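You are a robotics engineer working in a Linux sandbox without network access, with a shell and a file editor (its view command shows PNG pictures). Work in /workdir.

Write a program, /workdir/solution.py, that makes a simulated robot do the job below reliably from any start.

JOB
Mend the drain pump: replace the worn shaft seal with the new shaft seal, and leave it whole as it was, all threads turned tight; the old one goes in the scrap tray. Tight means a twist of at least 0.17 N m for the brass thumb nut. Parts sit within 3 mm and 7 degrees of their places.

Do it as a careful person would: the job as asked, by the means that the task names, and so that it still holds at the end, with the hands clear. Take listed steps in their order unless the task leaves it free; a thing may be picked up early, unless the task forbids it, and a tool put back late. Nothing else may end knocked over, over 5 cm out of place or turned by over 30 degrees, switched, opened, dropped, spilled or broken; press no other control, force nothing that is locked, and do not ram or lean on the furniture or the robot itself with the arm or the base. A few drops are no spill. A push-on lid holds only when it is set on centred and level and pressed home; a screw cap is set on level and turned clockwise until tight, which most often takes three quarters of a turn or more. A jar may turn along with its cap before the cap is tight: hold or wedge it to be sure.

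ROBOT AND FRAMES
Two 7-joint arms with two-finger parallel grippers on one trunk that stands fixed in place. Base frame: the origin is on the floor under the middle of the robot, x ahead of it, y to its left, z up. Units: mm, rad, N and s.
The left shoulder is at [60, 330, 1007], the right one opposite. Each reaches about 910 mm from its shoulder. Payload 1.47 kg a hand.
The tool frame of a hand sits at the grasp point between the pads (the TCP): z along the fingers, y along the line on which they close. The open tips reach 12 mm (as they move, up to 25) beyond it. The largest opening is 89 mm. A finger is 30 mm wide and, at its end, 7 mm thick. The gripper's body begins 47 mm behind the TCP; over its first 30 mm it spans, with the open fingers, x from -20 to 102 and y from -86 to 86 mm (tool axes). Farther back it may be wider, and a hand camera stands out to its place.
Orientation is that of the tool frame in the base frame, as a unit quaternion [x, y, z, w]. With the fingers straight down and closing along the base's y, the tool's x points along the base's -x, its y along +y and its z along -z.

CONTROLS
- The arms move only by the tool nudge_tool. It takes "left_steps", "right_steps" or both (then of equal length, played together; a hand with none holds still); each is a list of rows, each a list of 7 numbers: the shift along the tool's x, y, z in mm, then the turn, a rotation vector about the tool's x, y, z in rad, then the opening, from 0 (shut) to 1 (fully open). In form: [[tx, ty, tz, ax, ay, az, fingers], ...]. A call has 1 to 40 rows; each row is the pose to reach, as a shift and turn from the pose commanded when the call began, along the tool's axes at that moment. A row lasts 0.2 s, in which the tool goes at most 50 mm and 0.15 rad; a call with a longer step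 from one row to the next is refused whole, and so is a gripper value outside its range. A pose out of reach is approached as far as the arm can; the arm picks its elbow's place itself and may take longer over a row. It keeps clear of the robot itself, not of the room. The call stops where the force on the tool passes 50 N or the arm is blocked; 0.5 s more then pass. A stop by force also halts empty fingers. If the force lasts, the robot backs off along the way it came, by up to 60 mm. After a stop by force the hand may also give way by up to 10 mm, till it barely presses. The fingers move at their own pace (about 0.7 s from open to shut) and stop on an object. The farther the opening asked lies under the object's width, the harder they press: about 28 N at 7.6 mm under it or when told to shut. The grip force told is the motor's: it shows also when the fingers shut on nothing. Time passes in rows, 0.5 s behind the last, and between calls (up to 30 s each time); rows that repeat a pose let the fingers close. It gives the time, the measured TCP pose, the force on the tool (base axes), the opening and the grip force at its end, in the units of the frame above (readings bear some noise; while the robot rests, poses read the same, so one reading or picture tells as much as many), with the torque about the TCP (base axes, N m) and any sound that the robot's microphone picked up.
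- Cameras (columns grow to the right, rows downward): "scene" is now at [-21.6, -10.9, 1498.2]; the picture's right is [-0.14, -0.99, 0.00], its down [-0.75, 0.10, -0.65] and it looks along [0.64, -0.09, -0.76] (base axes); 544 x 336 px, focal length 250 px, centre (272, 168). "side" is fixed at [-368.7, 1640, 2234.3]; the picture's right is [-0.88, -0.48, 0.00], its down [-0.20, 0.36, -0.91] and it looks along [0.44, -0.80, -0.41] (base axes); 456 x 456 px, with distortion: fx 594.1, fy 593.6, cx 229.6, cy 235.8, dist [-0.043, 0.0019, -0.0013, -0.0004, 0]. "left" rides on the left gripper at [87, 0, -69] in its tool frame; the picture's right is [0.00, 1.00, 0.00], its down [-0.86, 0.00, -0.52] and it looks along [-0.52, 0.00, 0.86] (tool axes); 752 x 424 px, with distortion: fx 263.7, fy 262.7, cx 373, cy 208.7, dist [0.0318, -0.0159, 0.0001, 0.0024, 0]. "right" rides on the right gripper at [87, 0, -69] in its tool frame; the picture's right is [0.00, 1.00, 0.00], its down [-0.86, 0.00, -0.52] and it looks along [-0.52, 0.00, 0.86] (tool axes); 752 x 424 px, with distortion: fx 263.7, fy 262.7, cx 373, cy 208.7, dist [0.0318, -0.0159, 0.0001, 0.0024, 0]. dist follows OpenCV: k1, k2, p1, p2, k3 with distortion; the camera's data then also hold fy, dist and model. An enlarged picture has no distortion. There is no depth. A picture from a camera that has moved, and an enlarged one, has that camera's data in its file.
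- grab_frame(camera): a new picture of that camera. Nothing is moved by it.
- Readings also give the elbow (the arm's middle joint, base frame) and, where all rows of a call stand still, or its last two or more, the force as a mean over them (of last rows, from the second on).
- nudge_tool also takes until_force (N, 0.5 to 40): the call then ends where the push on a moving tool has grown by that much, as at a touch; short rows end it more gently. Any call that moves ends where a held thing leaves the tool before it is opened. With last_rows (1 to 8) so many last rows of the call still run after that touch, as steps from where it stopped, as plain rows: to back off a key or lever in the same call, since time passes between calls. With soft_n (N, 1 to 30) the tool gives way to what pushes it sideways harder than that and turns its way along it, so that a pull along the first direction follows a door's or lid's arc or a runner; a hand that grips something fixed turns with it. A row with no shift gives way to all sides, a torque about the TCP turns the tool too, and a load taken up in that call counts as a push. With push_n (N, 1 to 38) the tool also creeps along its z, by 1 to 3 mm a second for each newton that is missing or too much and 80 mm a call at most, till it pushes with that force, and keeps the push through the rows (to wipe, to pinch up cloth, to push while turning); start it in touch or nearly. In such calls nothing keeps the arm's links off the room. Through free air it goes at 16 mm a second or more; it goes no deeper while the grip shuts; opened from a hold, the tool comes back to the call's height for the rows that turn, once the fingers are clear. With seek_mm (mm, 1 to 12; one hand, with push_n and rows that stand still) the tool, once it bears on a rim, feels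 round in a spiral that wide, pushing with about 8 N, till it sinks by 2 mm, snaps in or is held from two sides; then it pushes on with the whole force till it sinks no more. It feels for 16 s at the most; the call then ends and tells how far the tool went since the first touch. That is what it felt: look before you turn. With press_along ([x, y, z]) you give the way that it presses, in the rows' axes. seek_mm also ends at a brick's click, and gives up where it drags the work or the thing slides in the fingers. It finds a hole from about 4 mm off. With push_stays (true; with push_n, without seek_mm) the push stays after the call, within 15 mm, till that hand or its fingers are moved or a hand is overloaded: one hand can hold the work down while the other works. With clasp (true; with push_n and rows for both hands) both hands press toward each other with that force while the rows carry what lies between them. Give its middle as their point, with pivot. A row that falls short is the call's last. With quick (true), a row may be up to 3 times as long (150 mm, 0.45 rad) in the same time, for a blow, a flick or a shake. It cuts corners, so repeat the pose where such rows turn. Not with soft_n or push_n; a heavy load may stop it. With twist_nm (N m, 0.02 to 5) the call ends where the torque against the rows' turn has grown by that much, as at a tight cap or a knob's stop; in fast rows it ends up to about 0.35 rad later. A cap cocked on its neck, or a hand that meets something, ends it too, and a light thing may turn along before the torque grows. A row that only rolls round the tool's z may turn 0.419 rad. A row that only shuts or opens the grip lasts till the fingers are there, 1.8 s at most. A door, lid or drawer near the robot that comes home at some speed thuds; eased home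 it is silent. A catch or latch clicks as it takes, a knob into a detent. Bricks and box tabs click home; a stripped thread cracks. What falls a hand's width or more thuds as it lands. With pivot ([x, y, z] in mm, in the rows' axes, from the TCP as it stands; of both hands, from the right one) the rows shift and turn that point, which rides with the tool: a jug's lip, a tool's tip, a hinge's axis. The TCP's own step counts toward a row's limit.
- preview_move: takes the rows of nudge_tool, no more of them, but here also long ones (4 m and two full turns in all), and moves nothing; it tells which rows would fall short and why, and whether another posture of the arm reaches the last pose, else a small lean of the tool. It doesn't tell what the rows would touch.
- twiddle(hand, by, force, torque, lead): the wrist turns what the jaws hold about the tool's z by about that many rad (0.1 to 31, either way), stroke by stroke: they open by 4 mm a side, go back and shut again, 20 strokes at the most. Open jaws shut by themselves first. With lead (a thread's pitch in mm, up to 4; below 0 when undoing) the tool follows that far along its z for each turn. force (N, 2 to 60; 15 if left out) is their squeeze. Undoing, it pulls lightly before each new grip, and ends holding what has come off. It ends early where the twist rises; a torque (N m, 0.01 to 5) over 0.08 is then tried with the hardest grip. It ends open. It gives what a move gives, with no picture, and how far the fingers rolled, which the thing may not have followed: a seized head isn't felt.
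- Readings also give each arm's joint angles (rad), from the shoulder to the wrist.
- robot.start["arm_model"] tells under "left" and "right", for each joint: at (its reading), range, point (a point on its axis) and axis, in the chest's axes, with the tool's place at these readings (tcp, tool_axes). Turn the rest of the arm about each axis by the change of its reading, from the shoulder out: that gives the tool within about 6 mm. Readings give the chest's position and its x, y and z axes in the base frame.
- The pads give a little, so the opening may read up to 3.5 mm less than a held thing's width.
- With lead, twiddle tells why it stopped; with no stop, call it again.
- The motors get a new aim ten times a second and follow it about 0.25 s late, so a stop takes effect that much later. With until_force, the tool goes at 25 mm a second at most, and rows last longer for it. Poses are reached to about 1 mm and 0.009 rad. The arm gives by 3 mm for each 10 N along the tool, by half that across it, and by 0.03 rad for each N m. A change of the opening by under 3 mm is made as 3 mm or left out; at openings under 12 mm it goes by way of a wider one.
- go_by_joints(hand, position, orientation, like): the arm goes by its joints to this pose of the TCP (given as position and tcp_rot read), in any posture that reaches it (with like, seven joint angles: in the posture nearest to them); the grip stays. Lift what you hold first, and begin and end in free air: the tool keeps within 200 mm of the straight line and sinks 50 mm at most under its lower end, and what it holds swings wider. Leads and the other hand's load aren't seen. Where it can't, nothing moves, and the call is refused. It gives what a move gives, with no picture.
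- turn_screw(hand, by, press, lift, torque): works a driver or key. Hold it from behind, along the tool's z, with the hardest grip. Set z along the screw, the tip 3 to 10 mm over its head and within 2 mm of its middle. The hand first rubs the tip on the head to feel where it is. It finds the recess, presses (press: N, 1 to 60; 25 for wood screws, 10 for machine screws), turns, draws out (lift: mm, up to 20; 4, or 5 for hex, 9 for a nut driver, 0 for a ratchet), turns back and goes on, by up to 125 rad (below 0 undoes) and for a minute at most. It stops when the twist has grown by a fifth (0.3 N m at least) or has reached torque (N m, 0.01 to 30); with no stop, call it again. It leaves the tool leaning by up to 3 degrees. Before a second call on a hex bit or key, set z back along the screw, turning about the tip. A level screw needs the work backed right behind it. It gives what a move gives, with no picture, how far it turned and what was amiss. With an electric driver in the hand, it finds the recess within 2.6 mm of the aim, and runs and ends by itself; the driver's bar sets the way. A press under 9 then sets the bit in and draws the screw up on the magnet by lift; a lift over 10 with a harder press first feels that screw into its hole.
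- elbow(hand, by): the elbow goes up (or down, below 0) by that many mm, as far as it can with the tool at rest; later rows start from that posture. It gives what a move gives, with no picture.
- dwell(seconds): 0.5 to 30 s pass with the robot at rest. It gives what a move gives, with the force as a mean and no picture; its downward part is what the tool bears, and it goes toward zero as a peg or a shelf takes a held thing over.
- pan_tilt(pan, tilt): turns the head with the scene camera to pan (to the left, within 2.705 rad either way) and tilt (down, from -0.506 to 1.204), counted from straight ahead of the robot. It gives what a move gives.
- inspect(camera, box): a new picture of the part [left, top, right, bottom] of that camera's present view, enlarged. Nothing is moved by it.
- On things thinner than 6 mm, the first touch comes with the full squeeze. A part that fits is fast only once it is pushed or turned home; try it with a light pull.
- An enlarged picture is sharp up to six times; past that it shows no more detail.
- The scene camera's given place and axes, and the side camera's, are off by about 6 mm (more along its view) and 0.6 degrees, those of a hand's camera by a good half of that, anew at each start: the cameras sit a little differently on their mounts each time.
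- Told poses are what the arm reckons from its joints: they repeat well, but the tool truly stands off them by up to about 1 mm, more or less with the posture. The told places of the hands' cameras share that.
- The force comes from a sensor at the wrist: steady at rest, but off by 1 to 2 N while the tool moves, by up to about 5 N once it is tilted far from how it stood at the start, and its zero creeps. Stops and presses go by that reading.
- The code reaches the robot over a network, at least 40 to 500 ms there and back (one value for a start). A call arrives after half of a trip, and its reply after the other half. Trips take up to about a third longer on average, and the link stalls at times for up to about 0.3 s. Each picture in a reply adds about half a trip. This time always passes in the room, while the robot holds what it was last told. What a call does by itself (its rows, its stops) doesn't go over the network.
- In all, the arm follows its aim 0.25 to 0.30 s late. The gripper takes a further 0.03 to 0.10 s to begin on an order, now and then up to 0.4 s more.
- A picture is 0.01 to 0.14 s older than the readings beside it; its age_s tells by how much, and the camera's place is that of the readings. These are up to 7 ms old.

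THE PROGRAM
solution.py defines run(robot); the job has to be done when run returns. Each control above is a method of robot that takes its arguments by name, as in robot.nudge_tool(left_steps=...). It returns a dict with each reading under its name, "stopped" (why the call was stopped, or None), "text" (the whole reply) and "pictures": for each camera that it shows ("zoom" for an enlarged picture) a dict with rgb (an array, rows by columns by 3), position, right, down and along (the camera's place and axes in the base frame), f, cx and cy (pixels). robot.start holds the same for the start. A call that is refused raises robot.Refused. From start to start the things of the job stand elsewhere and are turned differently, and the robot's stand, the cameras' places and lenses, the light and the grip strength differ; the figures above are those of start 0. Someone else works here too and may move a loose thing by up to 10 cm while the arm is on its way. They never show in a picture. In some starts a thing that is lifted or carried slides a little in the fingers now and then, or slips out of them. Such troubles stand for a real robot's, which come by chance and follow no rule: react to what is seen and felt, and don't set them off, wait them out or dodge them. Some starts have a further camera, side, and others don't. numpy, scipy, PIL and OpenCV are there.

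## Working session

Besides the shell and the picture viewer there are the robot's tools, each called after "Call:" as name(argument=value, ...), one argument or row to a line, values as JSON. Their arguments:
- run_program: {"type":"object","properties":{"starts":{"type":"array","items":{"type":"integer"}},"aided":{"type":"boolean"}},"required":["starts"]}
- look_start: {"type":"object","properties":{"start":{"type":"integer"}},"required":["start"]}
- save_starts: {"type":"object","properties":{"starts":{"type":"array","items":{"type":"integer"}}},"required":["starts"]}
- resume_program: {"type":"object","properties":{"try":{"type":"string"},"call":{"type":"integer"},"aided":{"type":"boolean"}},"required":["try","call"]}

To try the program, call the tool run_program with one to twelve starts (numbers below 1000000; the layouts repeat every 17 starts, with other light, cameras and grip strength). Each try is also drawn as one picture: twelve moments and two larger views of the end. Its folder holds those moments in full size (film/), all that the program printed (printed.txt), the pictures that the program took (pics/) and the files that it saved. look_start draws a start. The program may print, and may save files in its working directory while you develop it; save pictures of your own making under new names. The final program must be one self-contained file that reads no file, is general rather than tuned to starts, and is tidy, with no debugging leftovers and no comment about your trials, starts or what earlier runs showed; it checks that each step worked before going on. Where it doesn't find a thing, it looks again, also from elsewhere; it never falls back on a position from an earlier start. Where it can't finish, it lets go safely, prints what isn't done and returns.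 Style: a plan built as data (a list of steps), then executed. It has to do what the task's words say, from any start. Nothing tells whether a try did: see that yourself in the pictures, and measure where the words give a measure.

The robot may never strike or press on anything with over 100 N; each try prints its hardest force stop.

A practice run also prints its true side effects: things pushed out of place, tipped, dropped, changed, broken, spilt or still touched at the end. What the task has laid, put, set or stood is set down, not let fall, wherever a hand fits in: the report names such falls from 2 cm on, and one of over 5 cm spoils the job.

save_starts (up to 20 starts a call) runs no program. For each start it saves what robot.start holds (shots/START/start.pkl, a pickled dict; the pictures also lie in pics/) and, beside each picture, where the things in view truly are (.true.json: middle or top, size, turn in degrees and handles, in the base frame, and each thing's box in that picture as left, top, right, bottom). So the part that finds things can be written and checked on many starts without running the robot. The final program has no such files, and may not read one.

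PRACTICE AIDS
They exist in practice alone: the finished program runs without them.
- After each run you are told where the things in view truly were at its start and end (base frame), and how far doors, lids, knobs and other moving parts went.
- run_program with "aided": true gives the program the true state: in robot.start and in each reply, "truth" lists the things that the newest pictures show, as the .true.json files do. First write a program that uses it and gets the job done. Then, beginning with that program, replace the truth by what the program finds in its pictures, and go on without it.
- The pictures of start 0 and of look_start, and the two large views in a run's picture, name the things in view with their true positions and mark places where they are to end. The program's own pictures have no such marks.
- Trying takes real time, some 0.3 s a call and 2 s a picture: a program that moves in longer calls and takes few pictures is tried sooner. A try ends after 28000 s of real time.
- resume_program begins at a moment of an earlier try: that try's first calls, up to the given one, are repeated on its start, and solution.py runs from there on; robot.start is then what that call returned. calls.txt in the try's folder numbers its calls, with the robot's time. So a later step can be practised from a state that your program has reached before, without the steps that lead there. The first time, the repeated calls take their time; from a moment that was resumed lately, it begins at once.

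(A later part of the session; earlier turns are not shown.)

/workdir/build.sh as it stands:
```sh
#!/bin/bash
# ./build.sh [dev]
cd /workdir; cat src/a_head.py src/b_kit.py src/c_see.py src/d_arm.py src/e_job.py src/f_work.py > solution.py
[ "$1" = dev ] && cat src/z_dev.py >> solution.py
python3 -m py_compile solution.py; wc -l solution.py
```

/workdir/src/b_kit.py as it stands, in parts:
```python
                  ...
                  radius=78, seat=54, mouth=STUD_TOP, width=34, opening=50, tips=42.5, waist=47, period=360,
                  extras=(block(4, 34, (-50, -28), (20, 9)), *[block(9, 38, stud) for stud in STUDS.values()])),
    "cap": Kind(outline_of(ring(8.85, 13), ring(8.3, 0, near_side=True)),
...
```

```bash
cd /workdir && sed -n 1,290p src/f_work.py
```

```text
    # ---- handling parts

    def shut_on(self, arm, kind, target, yaw, tilt, widths):
        """Comes down round a part and shuts on it; tells whether the jaws stop in a range of widths."""
        self.hover(arm, target, yaw, tilt, kind.opening + 6 * (arm is self.right))
        arm.travel(target + (kind.height - kind.tips + 8 + abs(tilt) / 6) * UP)
        arm.zero_force()
        if not arm.shift(target - arm.aim, step=5, until_force=6):
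            arm.set_jaws(0)
            if min(widths) - 3.5 < arm.width < max(widths) + 2.5:
                return True
            arm.set_jaws(kind.opening + 6)
        self.rise(arm)
        return False

    def grip(self, arm, name, place, yaw, tilt):
        """Takes hold of an upright part; tells whether it has it."""
        kind = KINDS[name]
        target = tips_at(place.foot + kind.tips * UP, yaw, tilt, kind.width)
        if self.shut_on(arm, kind, target, yaw, tilt, [kind.width]):
            self.take_up(arm, name, place)
        return arm.load is not None

    def grip_in_place(self, name, yaw, tilt):
        self.last_seen[name] = self.seat_of(name).foot
        if not self.grip(self.left, name, self.seat_of(name), yaw, tilt):
            self.fitted.discard(name)
            raise Trouble(f"the {name} is not between the jaws")
        self.fitted.add(name)

    def take_up(self, arm, name, place):
        foot = arm.rotation.inv().apply(place.foot - arm.position) * [1, 0, 1]
        arm.load = Load(name, KINDS[name], foot, place.yaw - arm.yaw, arm.width)
        self.loose.pop(name, None)

    def release(self, arm):
        kind, arm.load = arm.load.kind, None
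        arm.relax()
        arm.set_jaws(kind.opening)
        self.rise(arm)

    def pick(self, arm, name, least_tilt=0):
        """Takes a part from the board."""
        for _ in range(4):
            place = self.find(name, arm)
            stance = self.stance(arm, name, place, least_tilt)
            if stance is None:
                raise Trouble(f"the {arm.side} hand cannot get at the {name}")
            if self.grip(arm, name, place, *stance):
                return
        raise Trouble(f"the {name} could not be gripped")

    def set_down(self, arm, foot, yaw):
        load = arm.load
        target = foot - facing(yaw, arm.tilt).apply(load.foot)
        self.carry(arm, foot, yaw)
        if arm.aim[2] > target[2] + 20:
            arm.travel(target + 14 * UP)
        arm.zero_force()
        if not arm.feel_down(target[2] - 12, 2.5) or arm.position[2] > target[2] + 8:
            raise Trouble(f"the {load.name} found no footing")
        self.loose[load.name] = Place(foot, yaw + load.yaw)
        self.release(arm)

    def park(self, arm):
        """Leaves the part in a hand on the board."""
        name = arm.load.name
        if name not in PARKING:
            self.unpin()
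        yaw = self.home_yaw if arm is self.left else arm.outward(self.pump.point(HAND_OVER_X))
        self.set_down(arm, *self.free_spot(arm, name, [[(yaw, arm.tilt)]]))

    def best_hold(self, arm, name, pose):
        """The best way to take a part as it lies: the yaw, the tilt, and its waist in the tool frame."""
        kind, bulk, options = KINDS[name], self.bulk(name), []
        waist, floor = kind.along(pose, kind.waist), min(self.board, kind.underside(pose) + 2)
        flanged = kind.girth > kind.width / 2 + 2
        for yaw, tilt in product(bearing(pose.axis) + np.arange(0, 360, 15), STEEP_TILTS):
            rotation, twist = facing(yaw, tilt), abs(wrap(yaw - arm.outward(waist)))
            axis = rotation.inv().apply(pose.axis)
            askew = min(abs(axis[1]), np.hypot(axis[0], axis[2]))
            if twist > 150 or (abs(axis[1]) > 0.15 and not kind.small) or (flanged and axis[2] > -0.99):
                continue
            cost = righting(axis)[1].lean / 10 + 6 * askew + (abs(tilt) + twist / 2) / 50
            for aside, depth in product((-8, 0, 8), (3,) if flanged else (3, 7)):
                held = np.array([aside, 0, tip_length(kind.width) - depth])
                if waist[2] - tip_sag(tilt, depth, aside) > floor + 1:
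                    room = self.room_at(arm, kind, waist - rotation.apply(held), rotation, bulk)
                    if room > 0.3:
                        options.append((cost + 1.5 * max(0, 6 - room) + (abs(aside) - depth) / 4, yaw, tilt, held))
        if not options:
            raise Trouble(f"the {name} lies where the fingers cannot get at it")
        return min(options, key=lambda option: option[0])[1:]

    def stand_up(self, name, pose):
        """Takes a part as it lies, turns it as far toward upright as the hand can, and sets it on the board."""
        kind, arm = KINDS[name], self.handy(pose.middle)
        yaw, tilt, held = self.best_hold(arm, name, pose)
        end_tilt, landed = righting(facing(yaw, tilt).inv().apply(pose.axis))
        again, across = [], 0.0
        if landed.lean > 25:
            again, across = [STEEP_TILTS[0], STEEP_TILTS[-1]], wrap(bearing(landed.axis), 180)
        yaws = arm.outward(self.pump.point(HAND_OVER_X)) + np.array([0, 45, -45])
        spot, end_yaw = self.free_spot(arm, name, [[(y - across, end_tilt), *product([y], again)] for y in yaws])
        target = kind.along(pose, kind.waist) - facing(yaw, tilt).apply(held)
        widths = [kind.height, np.hypot(kind.width, kind.height)] if kind.small else [kind.width]
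        if not self.shut_on(arm, kind, target, yaw, tilt, widths):
            return
        sag = max(tip_sag(end_tilt, tip_length(kind.width) - held[2], held[0]),
                  kind.along(landed, kind.waist)[2] - kind.underside(landed))
        arm.load = Load(name, kind, held - sag * facing(0, end_tilt).inv().apply(UP), 0.0, arm.width)
        on_pump = gap(pose.middle, self.pump.foot) < 66
        if arm.bear(+1, target[2] + (self.board + STUD_TOP - kind.underside(pose)) * on_pump + 5, 12):
            self.release(arm)
            if gap(pose.middle, self.seat_of(name).foot) < 5:
                self.fitted.add(name)
            raise Trouble(f"the {name} is stuck")
        top = max(self.clear_height(kind) + 10, arm.aim[2])
        arm.reaches(at_height(arm.aim, top))
        arm.travel(at_height(spot - facing(end_yaw, end_tilt).apply(arm.load.foot), top), end_yaw, end_tilt)
        self.set_down(arm, spot, end_yaw)
        del self.loose[name]

    def bring(self, name, tilt, yaw):
        """Fetches a part and holds it, true in the fingers, over its seat."""
        kind, arm = KINDS[name], self.left
        place = self.loose.get(name) or self.find(name)
        if self.stance(arm, name, place, tilt, tilt) is None:
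            self.pick(self.right, name)
            self.park(self.right)
        for tries_left in (2, 1, 0):
            self.pick(arm, name, tilt)
            if kind.period:
                yaw = self.home_yaw + wrap(self.pump.yaw - arm.load.yaw - self.home_yaw, kind.period)
            self.carry(arm, self.seat_of(name).foot, yaw)
            if not tries_left or self.sits_true(arm):
                return
            self.park(arm)

    def offer(self, name):
        """Lowers the held part onto its shaft or studs, feeling round if it is caught on top."""
        kind, arm = KINDS[name], self.left
        mouth = at_height(self.seat_of(name).foot, self.board + kind.mouth) - arm.aim_rotation.apply(arm.load.foot)
        arm.travel(mouth + 8 * UP)
        arm.zero_force()
        offsets = [np.zeros(3)] + [1.3 * heading(a) for a in (0, 180, 60, 240, 120, 300)]
        for offset in offsets + [2.6 * heading(a) for a in range(0, 360, 45)]:
            arm.travel(mouth + offset + 3 * UP)
            arm.feel_down(mouth[2] - 6, 12 if kind.straddle else 6)
            if arm.position[2] < mouth[2] - 2.5:
                return
            arm.relax()
        raise Trouble(f"the {name} does not go on")

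    def proudness(self, name):
        """How far the held part's foot stands above its seat."""
        return self.left.carried.foot[2] - self.seat_of(name).foot[2]

    def lean(self, point, top, opening, margin=10):
        """The least tilt with which the left hand works at a point of the pump, up to a height."""
        for tilt in TILTS:
            tcp = at_height(tips_at(point, self.home_yaw, tilt, opening), top)
            if self.left.spare_reach(tcp, facing(self.home_yaw, tilt)) > margin:
                return tilt
        raise Trouble("the pump is out of reach")

    def touch_top(self, top, above, below, opening, force, stance=None):
        """Brings the finger tips down on something; gives how far over the expected top they stopped."""
        arm = self.left
        yaw, tilt = stance or (self.home_yaw, self.lean(top, self.clear_height(), opening, 3))
        target = tips_at(top, yaw, tilt, opening)
        self.hover(arm, target, yaw, tilt, opening)
        arm.travel(target + above * UP)
        arm.zero_force()
        if not arm.feel_down(target[2] - below, force):
            raise Trouble("the finger tips met nothing")
        return arm.position[2] - target[2]

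    def pin(self):
        """The right hand holds the pump down by the front of its flange."""
        if self.pinned:
            return
        arm, yaw, tilt = self.right, self.pump.yaw + 15, -35
        rotation = facing(yaw, tilt)
        contact = self.pump.point(z=FLANGE_TOP) - 60 * heading(yaw)
        target = contact - rotation.apply([15, 0, tip_length(0)])
        self.rise(self.left)
        if gap(self.left.position, self.pump.foot) < 120:
            self.hover(self.left, self.pump.point(*PARKING["cover"]), self.home_yaw, 0)
        self.rise(arm)
        arm.travel(target + rotation.apply([0, 0, -120]), yaw, tilt, 0)
        self.pinned = True
        arm.travel(target + rotation.apply([0, 0, -4]) + 6 * UP)
        arm.zero_force()
        if not arm.feel_down(target[2] - 6, 24):
            raise Trouble("the right hand did not find the flange")

    def unpin(self):
        if self.pinned:
            arm, self.pinned = self.right, False
            arm.relax()
            arm.travel(arm.aim + 8 * UP)
            arm.travel(arm.aim + arm.aim_rotation.apply([0, 0, -110]))
            self.rest(arm)

    # ---- nuts

    def nut_stroke(self, name):
        """The tilt and half stroke with which the left hand reaches round a nut."""
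        arm, seat = self.left, self.seat_of(name).foot
        for tilt, half in STROKES:
            yaws = arm.outward(seat) + np.array([-half, half])
            if all(arm.spare_reach(tips_at(seat + 32 * UP, yaw, tilt, NUT.width), facing(yaw, tilt)) > 6
                   for yaw in yaws):
                return tilt, half
        raise Trouble(f"the {name} is out of reach")

    def nut_angle(self, name):
        arm = self.left
        return arm.roll if abs(arm.tilt) < 2 else wrap(arm.yaw - arm.outward(self.seat_of(name).foot))

    def swing(self, name, angle, jaws, rise=0.0, step=23.0, then=None, **options):
        """Turns the hand about a nut's axis; gives the angle made and whether a twist stopped it."""
        arm, before = self.left, self.nut_angle(name)
        if abs(arm.tilt) < 2:
            rows = arm.swing_rows(angle, None, jaws, rise, step)
        else:
            rows = arm.swing_rows(angle, self.seat_of(name).foot, jaws, rise, min(step, 20))
            options["quick"] = step > 8
        stopped = arm.send(rows + ([] if then is None else [(*rows[-1][:2], then)]), **options)
        if stopped and "torque" not in stopped:
            raise Trouble(f"turning the {name} was stopped: {stopped}")
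        return self.nut_angle(name) - before, bool(stopped)

    def regrip_nut(self, name, tilt, angle, lift):
        """Lets go, swings to an angle and grips the nut again, lift above its seat."""
        arm = self.left
        arm.load = None
        tips = self.seat_of(name).foot + (NUT.tips + lift) * UP
        arm.travel(tips_at(tips, arm.yaw, tilt, NUT.width), tilt=tilt, jaws=NUT.opening)
        self.swing(name, angle - self.nut_angle(name), NUT.opening, then=NUT.width - 12)
        if abs(arm.width - NUT.width) > 3:
            raise Trouble(f"the {name} is not between the jaws")

    def grip_nut(self, name):
        self.locate_pump()
        tilt, half = self.nut_stroke(name)
        self.grip_in_place(name, self.left.outward(self.seat_of(name).foot), tilt)
        self.left.load = None
        return tilt, half

    # ---- the steps of the plan

    def get_ready(self):
        self.straighten(self.right)
        self.straighten(self.left)

    def find_pump(self):
        for x, y in FIRST_LOOKS:
            middle = np.array([x, y, np.median(BENCH_HEIGHTS)])
            place, share = spot_pump(self.look_over(self.left, middle), middle, BENCH_HEIGHTS)
            if share > 0.33:
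                self.pump = place
                return
        raise Trouble("the pump is not to be seen")

    def measure_pump(self):
        """Calibrates the left camera on the pump, and takes the pump's height by touch."""
        arm, views = self.left, []
        arm.mount = np.zeros(6)
        position = self.pump.point(z=185) + 20 * heading(arm.outward(self.pump.foot))
        for turn in (-90, 0, 90):
            yaw = self.home_yaw + turn
            self.hover(arm, self.within_reach(arm, position, facing(yaw)), yaw, 0, FULL_OPENING)
            views.append(arm.zoom(self.pump.foot, 100, PUMP_TOP))
        mount, place, share = calibrate(views, self.pump)
        if share < 0.33:
            self.find_pump()
            raise Trouble("the pictures of the pump do not agree")
        arm.mount, self.pump = mount, place
        error = self.touch_top(self.pump.point(z=PUMP_TOP), 25, 25, 16, 3)
        self.pump.foot[2] += error
        arm.mount[:3] += views[0].axes @ (error * UP)
        arm.relax()
        self.rise(arm)

    def survey(self):
        """Calibrates the right camera on the pump, and finds the tray and the new seal."""
        view = self.look_over(self.right, self.pump.point(-10, -60))
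        guess = search(view, WHOLE_PUMP, self.pump.foot, 20, [self.pump.yaw])[0]
```

```bash
cd /workdir && sed -n 290,530p src/f_work.py; cat src/z_dev.py; cat tmp/xdrop.py tmp/xd.py; cat tmp/rl.sh
```

```text
        guess = search(view, WHOLE_PUMP, self.pump.foot, 20, [self.pump.yaw])[0]
        seen, share = fit(view, WHOLE_PUMP, guess, turns=True, rises=True)
        if share > 0.25:
            self.right.mount[:3] += view.axes @ (self.pump.foot - seen.foot)
        self.locate_tray()
        self.find("new seal", self.right)

    def unscrew(self, name):
        arm = self.left
        if name not in self.fitted:
            self.recover(name)
        if name not in self.fitted:
            return
        tilt, half = self.grip_nut(name)
        turns = tried = 0.0
        while turns < 14:
            self.regrip_nut(name, tilt, -half, min(turns * PITCH, 6))
            turns += self.swing(name, 2 * half, arm.jaws)[0] / 360
            if turns - tried > 0.55 and turns > 3:
                tried, height = turns, arm.position[2]
                arm.shift(5 * UP, still=2)
                if arm.position[2] - height > 2.2 and arm.force[2] - arm.tare[2] > -3:
                    break
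        else:
            raise Trouble(f"the {name} does not come off")
        foot = arm.position + arm.rotation.apply([0, 0, tip_length(NUT.width)])
        self.take_up(arm, name, Place(foot - (NUT.tips + tip_sag(tilt)) * UP))
        self.fitted.remove(name)
        arm.shift(10 * UP)
        self.swing(name, -self.nut_angle(name), arm.jaws)
        self.park(arm)

    def take_off(self, name):
        kind, arm = KINDS[name], self.left
        if name not in self.fitted:
            self.recover(name)
        if name not in self.fitted:
            return
        if not kind.straddle:
            self.unpin()
        self.locate_pump()
        if kind.straddle and not self.pinned:
            self.pin()
            self.locate_pump()
        self.grip_in_place(name, self.home_yaw, self.lean(self.seat_of(name).foot, self.clear_height(kind), kind.width))
        start = arm.position[2]
        if arm.bear(+1, start + kind.mouth - kind.seat + 4, 34 if self.pinned else 12):
            arm.bear(-1, start, 2)
            self.release(arm)
            raise Trouble(f"the {name} does not come off")
        self.fitted.remove(name)
        self.park(arm)

    def recover(self, name):
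        """After a slip on the way from the pump: the part lies loose, or else it is back where it was."""
        try:
            self.find(name)
        except Missing:
            self.fitted.add(name)

    def is_scrapped(self, name):
        self.locate_tray()
        if not self.confirm(name):
            middle = self.seek(name).middle
            if self.in_tray(middle):
                self.loose[name] = Place(at_height(middle, self.board + TRAY_FLOOR))
        return name in self.loose and self.in_tray(self.loose[name].foot)

    def scrap(self, name):
        if self.is_scrapped(name):
            return
        floor = Place(self.tray.point(z=TRAY_FLOOR))
        arm = self.left if self.stance(self.left, name, floor, 0, 0) else self.right
        stance = self.stance(arm, name, floor)
        if stance is None:
            raise Trouble("the scrap tray is out of reach")
        self.pick(arm, name, stance[1])
        self.set_down(arm, floor.foot, (self.stance(arm, name, floor, arm.tilt, arm.tilt) or stance)[0])
        if not self.is_scrapped(name):
            raise Trouble(f"the {name} is not in the tray")

    def put_on(self, name):
        kind, arm = KINDS[name], self.left
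        self.locate_pump()
        seat, proud = self.seat_of(name), kind.mouth - kind.seat
        arm.heard.clear()
        if name not in self.fitted:
            self.bring(name, self.lean(seat.foot, self.clear_height(kind), kind.width), self.home_yaw)
            self.offer(name)
            arm.feel_down(arm.position[2] - self.proudness(name) - 4, 18 if kind.straddle else 6)
            proud = self.proudness(name)
            if proud > 2 and not kind.straddle:
                arm.bear(+1, arm.position[2] + kind.mouth - kind.seat - proud + 4, 12)
                raise Trouble(f"the {name} does not go down")
            self.fitted.add(name)
            self.release(arm)
        if kind.straddle:
            self.press_home(name, max(proud, 0))

    def press_home(self, name, proud):
        """Presses a push fit with the finger tips, as hard as it needs, and checks its height."""
        kind, arm = KINDS[name], self.left
        proud = self.touch_top(self.seat_of(name).point(z=kind.height), proud + 10, 5, kind.straddle, 22)
        home = arm.position[2] - proud
        for force in (29, 36):
            if arm.position[2] - home > 0.8 or (name == "cap" and not arm.heard):
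                arm.bear(-1, home - 5, force)
        proud = arm.position[2] - home
        arm.relax()
        self.rise(arm)
        if proud > 2:
            raise Trouble(f"the {name} stands {proud:.1f} mm proud")

    def screw_on(self, name):
        """Starts a nut and runs it down until it is snug."""
        arm = self.left
        if name in self.fitted:
            self.unscrew(name)
        self.locate_pump()
        tilt, half = self.nut_stroke(name)
        seat = self.seat_of(name)
        self.bring(name, tilt, arm.outward(seat.foot))
        tilt = round(arm.tilt)
        arm.travel(at_height(arm.aim, arm.aim[2] - self.proudness(name) + 22))
        self.swing(name, half - self.nut_angle(name), arm.jaws)
        self.offer(name)
        arm.feel_down(arm.position[2] - self.proudness(name), 3)
        lift, turns = min(self.proudness(name), 7), 0.0
        self.fitted.add(name)
        while turns < 9:
            angle, snug = self.swing(name, -2 * half, arm.jaws, rise=-1.5 * (turns > 0), twist_nm=SEATED_TWIST)
            turns += max(-angle / 360, 0.1)
            if snug and turns > 4.5:
                break
            self.regrip_nut(name, tilt, half, max(lift - turns * PITCH, 0))
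        self.regrip_nut(name, tilt, 0, 0)
        arm.set_jaws(NUT.opening)
        proud = self.touch_top(seat.point(z=NUT.height), 12, 6, 12, 3, (arm.outward(seat.foot), tilt))
        arm.relax()
        self.rise(arm)
        if proud > 2.5:
            raise Trouble(f"the {name} has not run down its stud")

    def tighten(self, name):
        """Turns a nut slowly until the twist is high or the fingers slip, then proves the twist."""
        arm = self.left
        tilt, half = self.grip_nut(name)
        half = min(half, 48)

        def reaches(twist):
            self.regrip_nut(name, tilt, half, 0)
            arm.set_jaws(0)
            to_grow = twist - min(arm.reading("ft_torque")[2], 0.1)
            return self.swing(name, -2 * half, 0, step=2.6, twist_nm=to_grow)[1]

        reached = 0
        for _ in range(4):
            reached += reaches(FULL_TWIST)
            if reached == 2:
                break
        tight = reached == 2 or any(reaches(twist) for twist in PROOF_TWISTS)
        self.regrip_nut(name, tilt, 0, 0)
        arm.set_jaws(NUT.opening)
        self.rise(arm)
        if not tight:
            raise Trouble(f"the {name} is not tight")

    def finish(self):
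        self.locate_pump()
        self.stand_clear()

    def stand_clear(self):
        self.make_safe()
        self.rest(self.left)
        self.rest(self.right)

    def make_safe(self):
        """Leaves both hands empty and above the work."""
        for arm in (self.left, self.right):
            if arm is self.right:
                self.unpin()
            if arm.load:
                self.park(arm)
            elif self.pump and arm.position[2] < self.clear_height() - 3:
                arm.relax()
                arm.set_jaws(min(arm.width + 10, FULL_OPENING))
                self.rise(arm)


PLAN = [
    (Job.get_ready,),
    (Job.find_pump,),
    (Job.measure_pump,),
    (Job.survey,),
    *[(Job.unscrew, nut) for nut in STUDS],
    *[(Job.take_off, part) for part in ("cover", "cap", "impeller", "back plate", "worn seal")],
    (Job.scrap, "worn seal"),
    *[(Job.put_on, part) for part in ("new seal", "back plate", "impeller", "cap", "cover")],
    *[(Job.screw_on, nut) for nut in STUDS],
    *[(Job.tighten, nut) for nut in STUDS],
    (Job.finish,),
]
ATTEMPTS = 6


def describe(step):
    return " ".join([step[0].__name__.replace("_", " "), *step[1:]])


def attempt(job, action, *arguments):
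    """Runs an action; tells whether it worked."""
    try:
        action(job, *arguments)
        return True
    except (Trouble, job.robot.Refused) as trouble:
        print(f"{describe((action, *arguments))}: {trouble}")
        return False


def carry_out(job, step):
    """Tries a step a few times, with empty hands each time; tells whether it was done."""
    for _ in range(ATTEMPTS):
        if attempt(job, *step):
            return True
        if not any(attempt(job, Job.make_safe) for _ in range(3)):
            break
    return False


def run(robot):
    job = Job(robot)
    for number, step in enumerate(PLAN):
        if not carry_out(job, step):
            attempt(job, Job.stand_clear)
            print("Not done: " + "; ".join(describe(left_over) for left_over in PLAN[number:]))
            return
    print("The pump is mended.")


# ================= development logging (not part of the final program)
import traceback as _tb
np.set_printoptions(precision=2, suppress=True, linewidth=250)
_LOG = open("log.txt", "w"); _T = {"t": 0, "n": 0, "truth": None}
def _log(*a): print("%7.1f" % _T["t"], *a, file=_LOG, flush=True)
def _fmt(x):
    if isinstance(x, Place): return "Place(%s,%.2f)" % (x.foot, x.yaw)
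    if isinstance(x, Arm): return x.side
    if isinstance(x, Pose): return "Pose(%s,lean %.0f to %.0f)" % (x.middle, x.lean, bearing(x.axis))
    if isinstance(x, (View, Kind)): return "-"
    if isinstance(x, (list, tuple)): return "(" + ",".join(_fmt(i) for i in x[:3]) + ",..%d" % len(x) * (len(x) > 3) + ")"
    if isinstance(x, (float, np.floating)): return "%.2f" % x
    return str(x)
_call = Arm.call
def _logged_call(self, control, **k):
    r = _call(self, control, **k); _T["t"] = r.get("time", _T["t"]); _T["n"] += 1
    if control in ("grab_frame", "inspect"):
        _log("  #%d" % _T["n"], control, self.side, "tcp", self.position, "mount", self.mount, k.get("box", ""))
        if control == "grab_frame" and "truth" in r:
            _log("  TRUTH", "; ".join("%s %s y%g t%g" % (t["name"].replace("brass thumb ", "").replace("shaft ", ""), [int(c) for c in t["centre"]], t["yaw"], t.get("tilt", 0)) for t in r["truth"] if "centre" in t and "board" not in t["name"] and "leaflet" not in t["name"]))
    else:
        rows = k.get(self.side + "_steps", [[0] * 7]); o = {a: _fmt(b) for a, b in k.items() if "steps" not in a} if control == "nudge_tool" else control
        _log("  #%d" % _T["n"], self.side[0], len(rows), np.array(rows[-1]), o or "", "p", self.position, "F", self.force - self.tare, "Tz", self.reading("ft_torque")[2], "w", self.width, "ff", self.reading("finger_force"), "roll %.0f" % self.roll, "q", np.degrees(self.reading("joint angles")[:6]).round().astype(int), (r["stopped"] or "")[:75], *[l for l in r["text"].splitlines() if l.startswith("heard")])
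    return r
Arm.call = _logged_call
def _wrap(owner, name):
    f = owner[name] if isinstance(owner, dict) else getattr(owner, name)
    def g(*a, **k):
        tag = name + " " + " ".join(_fmt(x) for x in a[1:] if not isinstance(x, np.ndarray) or x.size < 7)
        if not isinstance(owner, dict) and name not in ("stance", "sits_true", "nut_stroke", "lean", "free_spot", "best_hold"): _log(">", tag)
        r = f(*a, **k)
        if r is not None: _log("<", tag, "=", _fmt(r))
        if name == "locate_pump": _log("< pump", _fmt(a[0].pump))
        return r
    g.__name__ = name
    owner.__setitem__(name, g) if isinstance(owner, dict) else setattr(owner, name, g)
for _n in ("spot_upright", "spot_pose", "sightings", "spot_pump", "spot_tray", "calibrate"): _wrap(globals(), _n)
for _n in "locate_pump find seek examine best_hold stand_up sits_true grip set_down offer touch_top pin unpin nut_stroke lean free_spot press_home".split(): _wrap(Job, _n)
_fit = fit
def fit(view, outline, place, *a, **k):
    r = _fit(view, outline, place, *a, **k)
    who = _tb.extract_stack(limit=2)[0].name
    if who in ("sits_true", "locate_pump", "survey"): _log("< fit", who, "from", _fmt(place), "by", r[0].foot - place.foot, "%.2f share %.2f" % (r[0].yaw - place.yaw, r[1]))
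    return r
_attempt = attempt
def attempt(job, action, *arguments):
    _log("STEP", describe((action, *arguments)), "call", _T["n"])
    def logged(job, *a):
        try: action(job, *a)
        except Exception as e:
            _log("TROUBLE", repr(e)[:300], "at", [(f.name, f.lineno) for f in _tb.extract_tb(e.__traceback__) if f.name not in ("g", "logged")]); raise
    logged.__name__ = action.__name__
    return _attempt(job, logged, *arguments)


# ---- practice only: lets go of a part at a random point of a carry, to see how dropped parts come to rest
import pickle, random
_D = {"left": None}
_send = Arm.send
def _dropping_send(self, rows, **o):
    if self.load and _D["left"] is not None and not o:
        prev = np.zeros(3)
        for k, (shift, turn, jaws) in enumerate(rows):
            foot = self.carried.foot + self.aim_rotation.apply(shift)
            if foot[2] > 765: _D["left"] -= np.linalg.norm(shift - prev)
            prev = shift
            if _D["left"] <= 0:
                name, w = self.load.name, self.load.kind.width + 14
                _log("LETGO", name, "foot rel", foot - _D["job"].pump.foot, "moving", self.aim_rotation.apply(rows[-1][0]))
                _D["left"] = None; self.load = None
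                _send(self, rows[:k] + [(s, t, w) for s, t, _ in rows[k:k + 2]] + [(*rows[min(k + 1, len(rows) - 1)][:2], w)])
                raise Trouble(f"the {name} slipped out of the fingers")
    return _send(self, rows, **o)
Arm.send = _dropping_send

def run(robot):
    job = Job(robot); _D["job"] = job; arm = job.left
    rnd = random.Random(int(sum(robot.start["left_position"]) * 10) + 1)
    for s in PLAN[:4]: carry_out(job, s)
    def dropped(job, name):
        if job.stance(arm, name, job.find(name)) is None: job.pick(job.right, name); job.park(job.right)
        job.pick(arm, name); _D["left"] = rnd.uniform(30, 200)
        try: job.carry(arm, job.seat_of(name).foot, job.home_yaw); _D["left"] = None; job.park(arm)
        except Trouble as e: _log("DROPPED", e)
        _D["left"] = None
    for name in ("new seal", "left nut"):
        if name in STUDS: carry_out(job, (Job.unscrew, name))
        for k in range(3):
            ok = carry_out(job, (dropped, name)) and carry_out(job, (Job.find, name))
            print(name, k, ok, _T["t"])
            if not ok: break
#!/bin/bash
# recovery digest: rl.sh RUN START
grep -E "LETGO|< (seek|best_hold|free_spot)|TROUBLE|> set_down|STEP" runs/$1_start$2/log.txt | sed -E 's/ at \[.*//; s/(best_hold \w+) .* = /\1 /; s/free_spot (\w+) .* = /free_spot /; s/ +/ /g' | cut -c1-120 | awk '{k=$2 $3 $4; if(k!=p || $3=="seek") print; p=k}'
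```

```bash
cd /workdir && sed -i 's/block(4, 34, (-50, -28), (20, 9))/block(4, 34, (-50, -25), (20, 8))/' src/b_kit.py && ./build.sh dev && python3 tmp/mock.py 0 | tail -3
```

```text
1664 solution.py
The pump is mended.
0 sim 1451 s nudges 786 calls 891 cpu 2 off: {} worn-tray [-0. -0.  4.]
```

Call:
run_program(
  starts=[17,18,19,20,21,22,23,24,25,26,27,28],
  aided=true,
)

```text
start 17: the program ran to its end; ended at 648 s after 400 calls; force stops 0; side effects: pump seal on the floor; picture: runs/023_start17/film.png
truly, at the start (base frame, mm): new shaft seal middle [709.0, -82.0, 748.0], turned -113.0 degrees; back plate middle [665.0, 30.0, 798.0], turned -90.0 degrees; pump cover middle [661.0, 30.0, 824.0], turned -90.0 degrees; brass thumb nut middle [720.0, 30.0, 840.0], turned -90.0 degrees; brass thumb nut middle [642.0, 80.0, 840.0], turned -90.0 degrees; brass thumb nut middle [642.0, -20.0, 840.0], turned -90.0 degrees; scrap tray top [519.0, -139.0, 744.0], turned -40.0 degrees; scrap tray middle [519.0, -139.0, 752.0], turned -40.0 degrees; pump kit board middle [620.0, 30.0, 735.0], turned -90.0 degrees; pump motor middle [665.0, 30.0, 792.0], turned -90.0 degrees
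truly, at the end (base frame, mm): back plate middle [665.0, 30.0, 798.0], turned -90.0 degrees; pump cover middle [661.0, 30.0, 824.0], turned -90.0 degrees; brass thumb nut middle [720.0, 30.0, 840.0], turned -90.0 degrees; brass thumb nut middle [642.0, 80.0, 840.0], turned -90.0 degrees; brass thumb nut middle [642.0, -20.0, 840.0], turned -90.0 degrees; scrap tray top [519.0, -139.0, 744.0], turned -40.0 degrees; scrap tray middle [519.0, -139.0, 752.0], turned -40.0 degrees
survey: the new seal is not to be seen
survey: the new seal is not to be seen
survey: the new seal is not to be seen
survey: the new seal is not to be seen
survey: the new seal is not to be seen
survey: the new seal is not to be seen
Not done: survey; unscrew left nut; unscrew right nut; unscrew far nut; take off cover; take off cap; take off impeller; take off back plate; take off worn seal; scrap worn seal; put on new seal; put on back plate; put on impeller; put on cap; put on cover; screw on left nut; screw on right nut; screw on far nut; tighten left nut; tighten right nut; tighten far nut; finish

start 18: the program ran to its end; ended at 1255 s after 840 calls; force stops 0; side effects: pump nut3 is still touched; picture: runs/023_start18/film.png
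truly, at the start (base frame, mm): new shaft seal middle [612.0, 18.0, 748.0], turned 170.0 degrees; back plate middle [715.0, 130.0, 798.0], turned -90.0 degrees; pump cover middle [711.0, 130.0, 824.0], turned -90.0 degrees; impeller cap middle [715.0, 130.0, 835.0], turned -90.0 degrees; brass thumb nut middle [770.0, 130.0, 840.0], turned -90.0 degrees; brass thumb nut middle [692.0, 180.0, 840.0], turned -90.0 degrees; brass thumb nut middle [692.0, 80.0, 840.0], turned -90.0 degrees; scrap tray top [760.0, -115.0, 744.0], turned -90.0 degrees; pump kit board middle [670.0, 130.0, 735.0], turned -90.0 degrees; pump motor middle [715.0, 130.0, 792.0], turned -90.0 degrees
truly, at the end (base frame, mm): new shaft seal middle [714.0, 132.0, 796.0], turned -163.0 degrees; back plate middle [714.0, 132.0, 798.0], turned -126.0 degrees; pump cover middle [709.0, 133.0, 825.0], turned -92.0 degrees; impeller cap middle [714.0, 132.0, 835.0], turned -92.0 degrees; brass thumb nut middle [541.0, 384.0, 748.0], turned -17.0 degrees; brass thumb nut middle [692.0, 183.0, 840.0], turned -29.0 degrees; brass thumb nut middle [541.0, 324.0, 748.0], turned -135.0 degrees; worn shaft seal middle [762.0, -115.0, 752.0], turned -106.0 degrees; scrap tray top [761.0, -115.0, 744.0], turned -90.0 degrees; pump kit board middle [671.0, 130.0, 735.0], turned -90.0 degrees; pump motor middle [714.0, 132.0, 792.0], turned -92.0 degrees
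screw on right nut: the left hand cannot get to [695.  80. 873.]
make safe: the right nut found no footing
make safe: the right nut found no footing
make safe: the right nut found no footing
stand clear: the right nut found no footing
Not done: screw on right nut; screw on far nut; tighten left nut; tighten right nut; tighten far nut; finish

start 19: the program ran to its end; ended at 1672 s after 1007 calls; force stops 0; side effects: none; picture: runs/023_start19/film.png
truly, at the start (base frame, mm): new shaft seal middle [577.0, -270.0, 748.0], turned -101.0 degrees; back plate middle [665.0, -20.0, 798.0], turned -90.0 degrees; pump cover middle [660.0, -20.0, 824.0], turned -90.0 degrees; brass thumb nut middle [720.0, -20.0, 840.0], turned -90.0 degrees; brass thumb nut middle [642.0, 30.0, 840.0], turned -90.0 degrees; brass thumb nut middle [642.0, -70.0, 840.0], turned -90.0 degrees; scrap tray top [710.0, -265.0, 744.0], turned -90.0 degrees; pump kit board middle [620.0, -20.0, 735.0], turned -90.0 degrees; pump motor middle [665.0, -20.0, 792.0], turned -90.0 degrees; scrap tray middle [710.0, -265.0, 752.0], turned -90.0 degrees
truly, at the end (base frame, mm): new shaft seal middle [666.0, -19.0, 796.0], turned -74.0 degrees; back plate middle [666.0, -20.0, 798.0], turned -120.0 degrees; impeller middle [666.0, -19.0, 818.0], turned -90.0 degrees; pump cover middle [661.0, -20.0, 824.0], turned -90.0 degrees; impeller cap middle [666.0, -19.0, 835.0], turned -90.0 degrees; brass thumb nut middle [721.0, -19.0, 840.0], turned -3.0 degrees; brass thumb nut middle [642.0, 31.0, 840.0], turned -23.0 degrees; brass thumb nut middle [643.0, -69.0, 840.0], turned -90.0 degrees; worn shaft seal middle [711.0, -267.0, 752.0], turned -105.0 degrees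; scrap tray top [711.0, -265.0, 744.0], turned -90.0 degrees; scrap tray middle [711.0, -265.0, 752.0], turned -90.0 degrees
The pump is mended.

start 20: the program ran to its end; ended at 1329 s after 868 calls; force stops 0; side effects: none; picture: runs/023_start20/film.png
truly, at the start (base frame, mm): new shaft seal middle [471.0, 67.0, 748.0], turned 169.0 degrees; back plate middle [615.0, 180.0, 798.0], turned -90.0 degrees; pump cover middle [611.0, 180.0, 824.0], turned -90.0 degrees; brass thumb nut middle [670.0, 180.0, 840.0], turned -90.0 degrees; brass thumb nut middle [592.0, 230.0, 840.0], turned -90.0 degrees; brass thumb nut middle [592.0, 130.0, 840.0], turned -90.0 degrees; scrap tray top [597.0, -23.0, 744.0], turned 10.0 degrees; scrap tray middle [597.0, -23.0, 752.0], turned 10.0 degrees; pump kit board middle [570.0, 180.0, 735.0], turned -90.0 degrees; pump motor middle [615.0, 180.0, 792.0], turned -90.0 degrees
truly, at the end (base frame, mm): new shaft seal middle [616.0, 181.0, 796.0], turned 168.0 degrees; back plate middle [617.0, 181.0, 798.0], turned -120.0 degrees; impeller middle [616.0, 181.0, 818.0], turned -90.0 degrees; pump cover middle [612.0, 181.0, 824.0], turned -90.0 degrees; impeller cap middle [616.0, 181.0, 835.0], turned -90.0 degrees; brass thumb nut middle [671.0, 181.0, 840.0], turned 0.0 degrees; brass thumb nut middle [593.0, 231.0, 840.0], turned -26.0 degrees; brass thumb nut middle [593.0, 131.0, 840.0], turned -2.0 degrees; worn shaft seal middle [597.0, -19.0, 752.0], turned -150.0 degrees; scrap tray top [598.0, -22.0, 744.0], turned 10.0 degrees; pump motor middle [616.0, 181.0, 792.0], turned -90.0 degrees; pump kit board middle [571.0, 180.0, 735.0], turned -90.0 degrees
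The pump is mended.

start 21: the program ran to its end; ended at 1365 s after 860 calls; force stops 0; side effects: none; picture: runs/023_start21/film.png
truly, at the start (base frame, mm): new shaft seal middle [456.0, -100.0, 748.0], turned -143.0 degrees; back plate middle [615.0, 130.0, 798.0], turned -90.0 degrees; pump cover middle [611.0, 130.0, 824.0], turned -90.0 degrees; brass thumb nut middle [670.0, 130.0, 840.0], turned -90.0 degrees; brass thumb nut middle [592.0, 180.0, 840.0], turned -90.0 degrees; brass thumb nut middle [592.0, 80.0, 840.0], turned -90.0 degrees; scrap tray top [591.0, -61.0, 744.0], turned 125.0 degrees; scrap tray middle [591.0, -61.0, 752.0], turned 125.0 degrees; pump kit board middle [570.0, 130.0, 735.0], turned -90.0 degrees; pump motor middle [615.0, 130.0, 792.0], turned -90.0 degrees
truly, at the end (base frame, mm): back plate middle [619.0, 129.0, 798.0], turned -120.0 degrees; impeller middle [618.0, 130.0, 818.0], turned -90.0 degrees; pump cover middle [614.0, 130.0, 824.0], turned -90.0 degrees; impeller cap middle [618.0, 130.0, 835.0], turned -90.0 degrees; brass thumb nut middle [673.0, 130.0, 840.0], turned 1.0 degrees; brass thumb nut middle [595.0, 179.0, 840.0], turned -23.0 degrees; brass thumb nut middle [595.0, 80.0, 840.0], turned -1.0 degrees; worn shaft seal middle [592.0, -61.0, 752.0], turned -75.0 degrees; scrap tray top [592.0, -61.0, 744.0], turned 125.0 degrees; pump kit board middle [571.0, 130.0, 735.0], turned -90.0 degrees; pump motor middle [618.0, 130.0, 792.0], turned -90.0 degrees
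The pump is mended.

start 22: the program ran to its end; ended at 1558 s after 917 calls; force stops 0; side effects: none; picture: runs/023_start22/film.png
truly, at the start (base frame, mm): new shaft seal middle [475.0, -71.0, 748.0], turned -133.0 degrees; back plate middle [665.0, 130.0, 798.0], turned -90.0 degrees; pump cover middle [661.0, 130.0, 824.0], turned -90.0 degrees; brass thumb nut middle [720.0, 130.0, 840.0], turned -90.0 degrees; brass thumb nut middle [642.0, 180.0, 840.0], turned -90.0 degrees; brass thumb nut middle [642.0, 80.0, 840.0], turned -90.0 degrees; scrap tray top [646.0, -65.0, 744.0], turned -74.0 degrees; scrap tray middle [646.0, -65.0, 752.0], turned -74.0 degrees; pump kit board middle [620.0, 130.0, 735.0], turned -90.0 degrees; pump motor middle [665.0, 130.0, 792.0], turned -90.0 degrees
truly, at the end (base frame, mm): new shaft seal middle [665.0, 131.0, 796.0], turned -133.0 degrees; impeller middle [665.0, 131.0, 818.0], turned -90.0 degrees; pump cover middle [661.0, 131.0, 824.0], turned -90.0 degrees; impeller cap middle [665.0, 131.0, 835.0], turned -90.0 degrees; brass thumb nut middle [720.0, 131.0, 840.0], turned 10.0 degrees; brass thumb nut middle [642.0, 181.0, 840.0], turned -30.0 degrees; brass thumb nut middle [642.0, 81.0, 840.0], turned -5.0 degrees; worn shaft seal middle [645.0, -64.0, 752.0], turned -101.0 degrees; scrap tray top [647.0, -65.0, 744.0], turned -74.0 degrees; pump kit board middle [621.0, 130.0, 735.0], turned -90.0 degrees; pump motor middle [665.0, 131.0, 792.0], turned -90.0 degrees
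The pump is mended.

start 23: the program ran to its end; ended at 1459 s after 946 calls; force stops 0; side effects: none; picture: runs/023_start23/film.png
truly, at the start (base frame, mm): new shaft seal middle [430.0, -271.0, 748.0], turned -57.0 degrees; back plate middle [615.0, -20.0, 798.0], turned -90.0 degrees; pump cover middle [610.0, -20.0, 824.0], turned -90.0 degrees; brass thumb nut middle [670.0, -20.0, 840.0], turned -90.0 degrees; brass thumb nut middle [592.0, 30.0, 840.0], turned -90.0 degrees; brass thumb nut middle [592.0, -70.0, 840.0], turned -90.0 degrees; scrap tray top [555.0, -178.0, 744.0], turned -90.0 degrees; scrap tray middle [555.0, -178.0, 752.0], turned -90.0 degrees; pump motor middle [615.0, -20.0, 792.0], turned -90.0 degrees; pump kit board middle [570.0, -20.0, 735.0], turned -90.0 degrees
truly, at the end (base frame, mm): back plate middle [618.0, -20.0, 798.0], turned -124.0 degrees; impeller middle [617.0, -20.0, 818.0], turned -90.0 degrees; pump cover middle [614.0, -20.0, 824.0], turned -90.0 degrees; impeller cap middle [617.0, -20.0, 836.0], turned -90.0 degrees; brass thumb nut middle [672.0, -19.0, 840.0], turned -87.0 degrees; brass thumb nut middle [594.0, 30.0, 840.0], turned -15.0 degrees; brass thumb nut middle [594.0, -70.0, 840.0], turned 1.0 degrees; worn shaft seal middle [557.0, -178.0, 752.0], turned -97.0 degrees; scrap tray top [556.0, -178.0, 744.0], turned -90.0 degrees; scrap tray middle [556.0, -178.0, 752.0], turned -90.0 degrees
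The pump is mended.

start 24: the program ran to its end; ended at 1687 s after 1048 calls; force stops 0; side effects: none; picture: runs/023_start24/film.png
truly, at the start (base frame, mm): new shaft seal middle [546.0, -116.0, 748.0], turned -10.0 degrees; back plate middle [715.0, 130.0, 798.0], turned -90.0 degrees; pump cover middle [711.0, 130.0, 824.0], turned -90.0 degrees; brass thumb nut middle [770.0, 130.0, 840.0], turned -90.0 degrees; brass thumb nut middle [692.0, 180.0, 840.0], turned -90.0 degrees; brass thumb nut middle [692.0, 80.0, 840.0], turned -90.0 degrees; scrap tray top [667.0, -80.0, 744.0], turned -103.0 degrees; pump kit board middle [670.0, 130.0, 735.0], turned -90.0 degrees; pump motor middle [715.0, 130.0, 792.0], turned -90.0 degrees
truly, at the end (base frame, mm): new shaft seal middle [698.0, 147.0, 796.0], turned -9.0 degrees; back plate middle [699.0, 147.0, 798.0], turned -74.0 degrees; impeller middle [698.0, 147.0, 818.0], turned -84.0 degrees; pump cover middle [694.0, 147.0, 824.0], turned -83.0 degrees; impeller cap middle [698.0, 147.0, 835.0], turned -90.0 degrees; brass thumb nut middle [753.0, 154.0, 840.0], turned -16.0 degrees; brass thumb nut middle [669.0, 194.0, 840.0], turned -32.0 degrees; brass thumb nut middle [681.0, 95.0, 840.0], turned 1.0 degrees; worn shaft seal middle [667.0, -79.0, 752.0], turned -94.0 degrees; scrap tray top [668.0, -80.0, 744.0], turned -103.0 degrees
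take off impeller: the left hand makes no headway
take off impeller: the impeller is not between the jaws
The pump is mended.

start 25: the program ran to its end; ended at 807 s after 398 calls; force stops 0; side effects: pump old seal is still touched; picture: runs/023_start25/film.png
truly, at the start (base frame, mm): new shaft seal middle [557.0, -3.0, 748.0], turned 0.0 degrees; back plate middle [665.0, 130.0, 798.0], turned -90.0 degrees; pump cover middle [661.0, 130.0, 824.0], turned -90.0 degrees; brass thumb nut middle [720.0, 130.0, 840.0], turned -90.0 degrees; brass thumb nut middle [642.0, 180.0, 840.0], turned -90.0 degrees; brass thumb nut middle [642.0, 80.0, 840.0], turned -90.0 degrees; scrap tray top [605.0, -106.0, 744.0], turned -166.0 degrees; scrap tray middle [605.0, -106.0, 752.0], turned -166.0 degrees
truly, at the end (base frame, mm): new shaft seal middle [558.0, -3.0, 748.0], turned 0.0 degrees; back plate middle [616.0, 269.0, 750.0], turned -90.0 degrees; impeller middle [555.0, 335.0, 750.0], turned -90.0 degrees; pump cover middle [693.0, 365.0, 770.0], turned -90.0 degrees; impeller cap middle [586.0, 399.0, 746.0], turned -90.0 degrees; brass thumb nut middle [490.0, 384.0, 748.0], turned -135.0 degrees; brass thumb nut middle [491.0, 264.0, 748.0], turned -144.0 degrees; brass thumb nut middle [493.0, 325.0, 748.0], turned -139.0 degrees; worn shaft seal middle [586.0, 64.0, 863.0], turned -90.0 degrees; scrap tray top [606.0, -106.0, 744.0], turned -166.0 degrees; pump motor middle [666.0, 130.0, 792.0], turned -90.0 degrees; pump kit board middle [621.0, 130.0, 735.0], turned -90.0 degrees; scrap tray middle [606.0, -106.0, 752.0], turned -166.0 degrees; leaflet middle [936.0, 118.0, 863.0], turned -84.0 degrees
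take off back plate: the back plate slipped out of the fingers
take off worn seal: the right hand cannot get to [544.  96. 915.]
make safe: the left hand cannot get to [585.  60. 888.]
make safe: the left hand cannot get to [588.  65. 824.]
make safe: the left hand cannot get to [588.  64. 824.]
stand clear: the left hand cannot get to [588.  64. 824.]
Not done: take off worn seal; scrap worn seal; put on new seal; put on back plate; put on impeller; put on cap; put on cover; screw on left nut; screw on right nut; screw on far nut; tighten left nut; tighten right nut; tighten far nut; finish

start 26: the program ran to its end; ended at 1740 s after 1005 calls; force stops 0; side effects: none; picture: runs/023_start26/film.png
truly, at the start (base frame, mm): new shaft seal middle [571.0, 19.0, 748.0], turned 105.0 degrees; back plate middle [715.0, 80.0, 798.0], turned -90.0 degrees; pump cover middle [711.0, 80.0, 824.0], turned -90.0 degrees; brass thumb nut middle [770.0, 80.0, 840.0], turned -90.0 degrees; brass thumb nut middle [692.0, 130.0, 840.0], turned -90.0 degrees; brass thumb nut middle [692.0, 30.0, 840.0], turned -90.0 degrees; scrap tray top [710.0, -113.0, 744.0], turned 63.0 degrees; scrap tray middle [710.0, -113.0, 752.0], turned 63.0 degrees; pump kit board middle [670.0, 80.0, 735.0], turned -90.0 degrees; pump motor middle [715.0, 80.0, 792.0], turned -90.0 degrees
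truly, at the end (base frame, mm): back plate middle [718.0, 81.0, 798.0], turned -119.0 degrees; impeller middle [717.0, 81.0, 818.0], turned -90.0 degrees; pump cover middle [713.0, 81.0, 824.0], turned -90.0 degrees; impeller cap middle [717.0, 81.0, 835.0], turned -90.0 degrees; brass thumb nut middle [772.0, 81.0, 840.0], turned 46.0 degrees; brass thumb nut middle [694.0, 131.0, 840.0], turned -28.0 degrees; brass thumb nut middle [694.0, 31.0, 840.0], turned 6.0 degrees; worn shaft seal middle [711.0, -113.0, 752.0], turned -162.0 degrees; scrap tray top [711.0, -113.0, 744.0], turned 63.0 degrees
The pump is mended.

start 27: the program ran to its end; ended at 737 s after 383 calls; force stops 0; side effects: pump old seal is still touched; picture: runs/023_start27/film.png
truly, at the start (base frame, mm): new shaft seal middle [538.0, 88.0, 748.0], turned 118.0 degrees; back plate middle [665.0, 130.0, 798.0], turned -90.0 degrees; pump cover middle [661.0, 130.0, 824.0], turned -90.0 degrees; brass thumb nut middle [720.0, 130.0, 840.0], turned -90.0 degrees; brass thumb nut middle [642.0, 180.0, 840.0], turned -90.0 degrees; brass thumb nut middle [642.0, 80.0, 840.0], turned -90.0 degrees; scrap tray top [509.0, -137.0, 744.0], turned -65.0 degrees; scrap tray middle [509.0, -137.0, 752.0], turned -65.0 degrees
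truly, at the end (base frame, mm): new shaft seal middle [538.0, 88.0, 748.0], turned 118.0 degrees; back plate middle [618.0, 269.0, 750.0], turned -90.0 degrees; impeller middle [555.0, 334.0, 750.0], turned -90.0 degrees; pump cover middle [690.0, 364.0, 770.0], turned -90.0 degrees; impeller cap middle [584.0, 398.0, 746.0], turned -90.0 degrees; brass thumb nut middle [490.0, 383.0, 748.0], turned -131.0 degrees; brass thumb nut middle [491.0, 265.0, 748.0], turned -147.0 degrees; brass thumb nut middle [491.0, 324.0, 748.0], turned -138.0 degrees; worn shaft seal middle [589.0, 50.0, 843.0], turned -90.0 degrees; scrap tray top [509.0, -137.0, 744.0], turned -65.0 degrees; pump motor middle [667.0, 129.0, 792.0], turned -90.0 degrees; pump kit board middle [620.0, 130.0, 735.0], turned -90.0 degrees; scrap tray middle [509.0, -137.0, 752.0], turned -65.0 degrees; leaflet middle [929.0, 148.0, 863.0], turned -96.0 degrees
take off worn seal: the right hand cannot get to [545.  96. 914.]
make safe: the left hand cannot get to [589.  55. 887.]
make safe: the left hand cannot get to [588.  53. 808.]
make safe: the left hand cannot get to [590.  51. 809.]
stand clear: the left hand cannot get to [590.  51. 809.]
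Not done: take off worn seal; scrap worn seal; put on new seal; put on back plate; put on impeller; put on cap; put on cover; screw on left nut; screw on right nut; screw on far nut; tighten left nut; tighten right nut; tighten far nut; finish

start 28: the program ran to its end; ended at 1670 s after 886 calls; force stops 0; side effects: none; picture: runs/023_start28/film.png
truly, at the start (base frame, mm): new shaft seal middle [606.0, 23.0, 748.0], turned 91.0 degrees; back plate middle [665.0, 180.0, 798.0], turned -90.0 degrees; pump cover middle [661.0, 180.0, 824.0], turned -90.0 degrees; brass thumb nut middle [720.0, 180.0, 840.0], turned -90.0 degrees; brass thumb nut middle [642.0, 230.0, 840.0], turned -90.0 degrees; brass thumb nut middle [642.0, 130.0, 840.0], turned -90.0 degrees; scrap tray top [710.0, -65.0, 744.0], turned -90.0 degrees; pump kit board middle [620.0, 180.0, 735.0], turned -90.0 degrees; pump motor middle [665.0, 180.0, 792.0], turned -90.0 degrees; scrap tray middle [710.0, -65.0, 752.0], turned -90.0 degrees
truly, at the end (base frame, mm): new shaft seal middle [667.0, 181.0, 796.0], turned -162.0 degrees; back plate middle [668.0, 181.0, 798.0], turned -117.0 degrees; impeller middle [667.0, 181.0, 818.0], turned -90.0 degrees; pump cover middle [662.0, 181.0, 824.0], turned -90.0 degrees; impeller cap middle [667.0, 181.0, 835.0], turned -90.0 degrees; brass thumb nut middle [722.0, 181.0, 840.0], turned -6.0 degrees; brass thumb nut middle [644.0, 231.0, 840.0], turned -38.0 degrees; brass thumb nut middle [644.0, 131.0, 840.0], turned -11.0 degrees; worn shaft seal middle [711.0, -64.0, 752.0], turned -103.0 degrees; scrap tray top [711.0, -65.0, 744.0], turned -90.0 degrees; pump kit board middle [621.0, 180.0, 735.0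], turned -90.0 degrees; pump motor middle [667.0, 181.0, 792.0], turned -90.0 degrees
put on new seal: the new seal slipped out of the fingers
The pump is mended.
```

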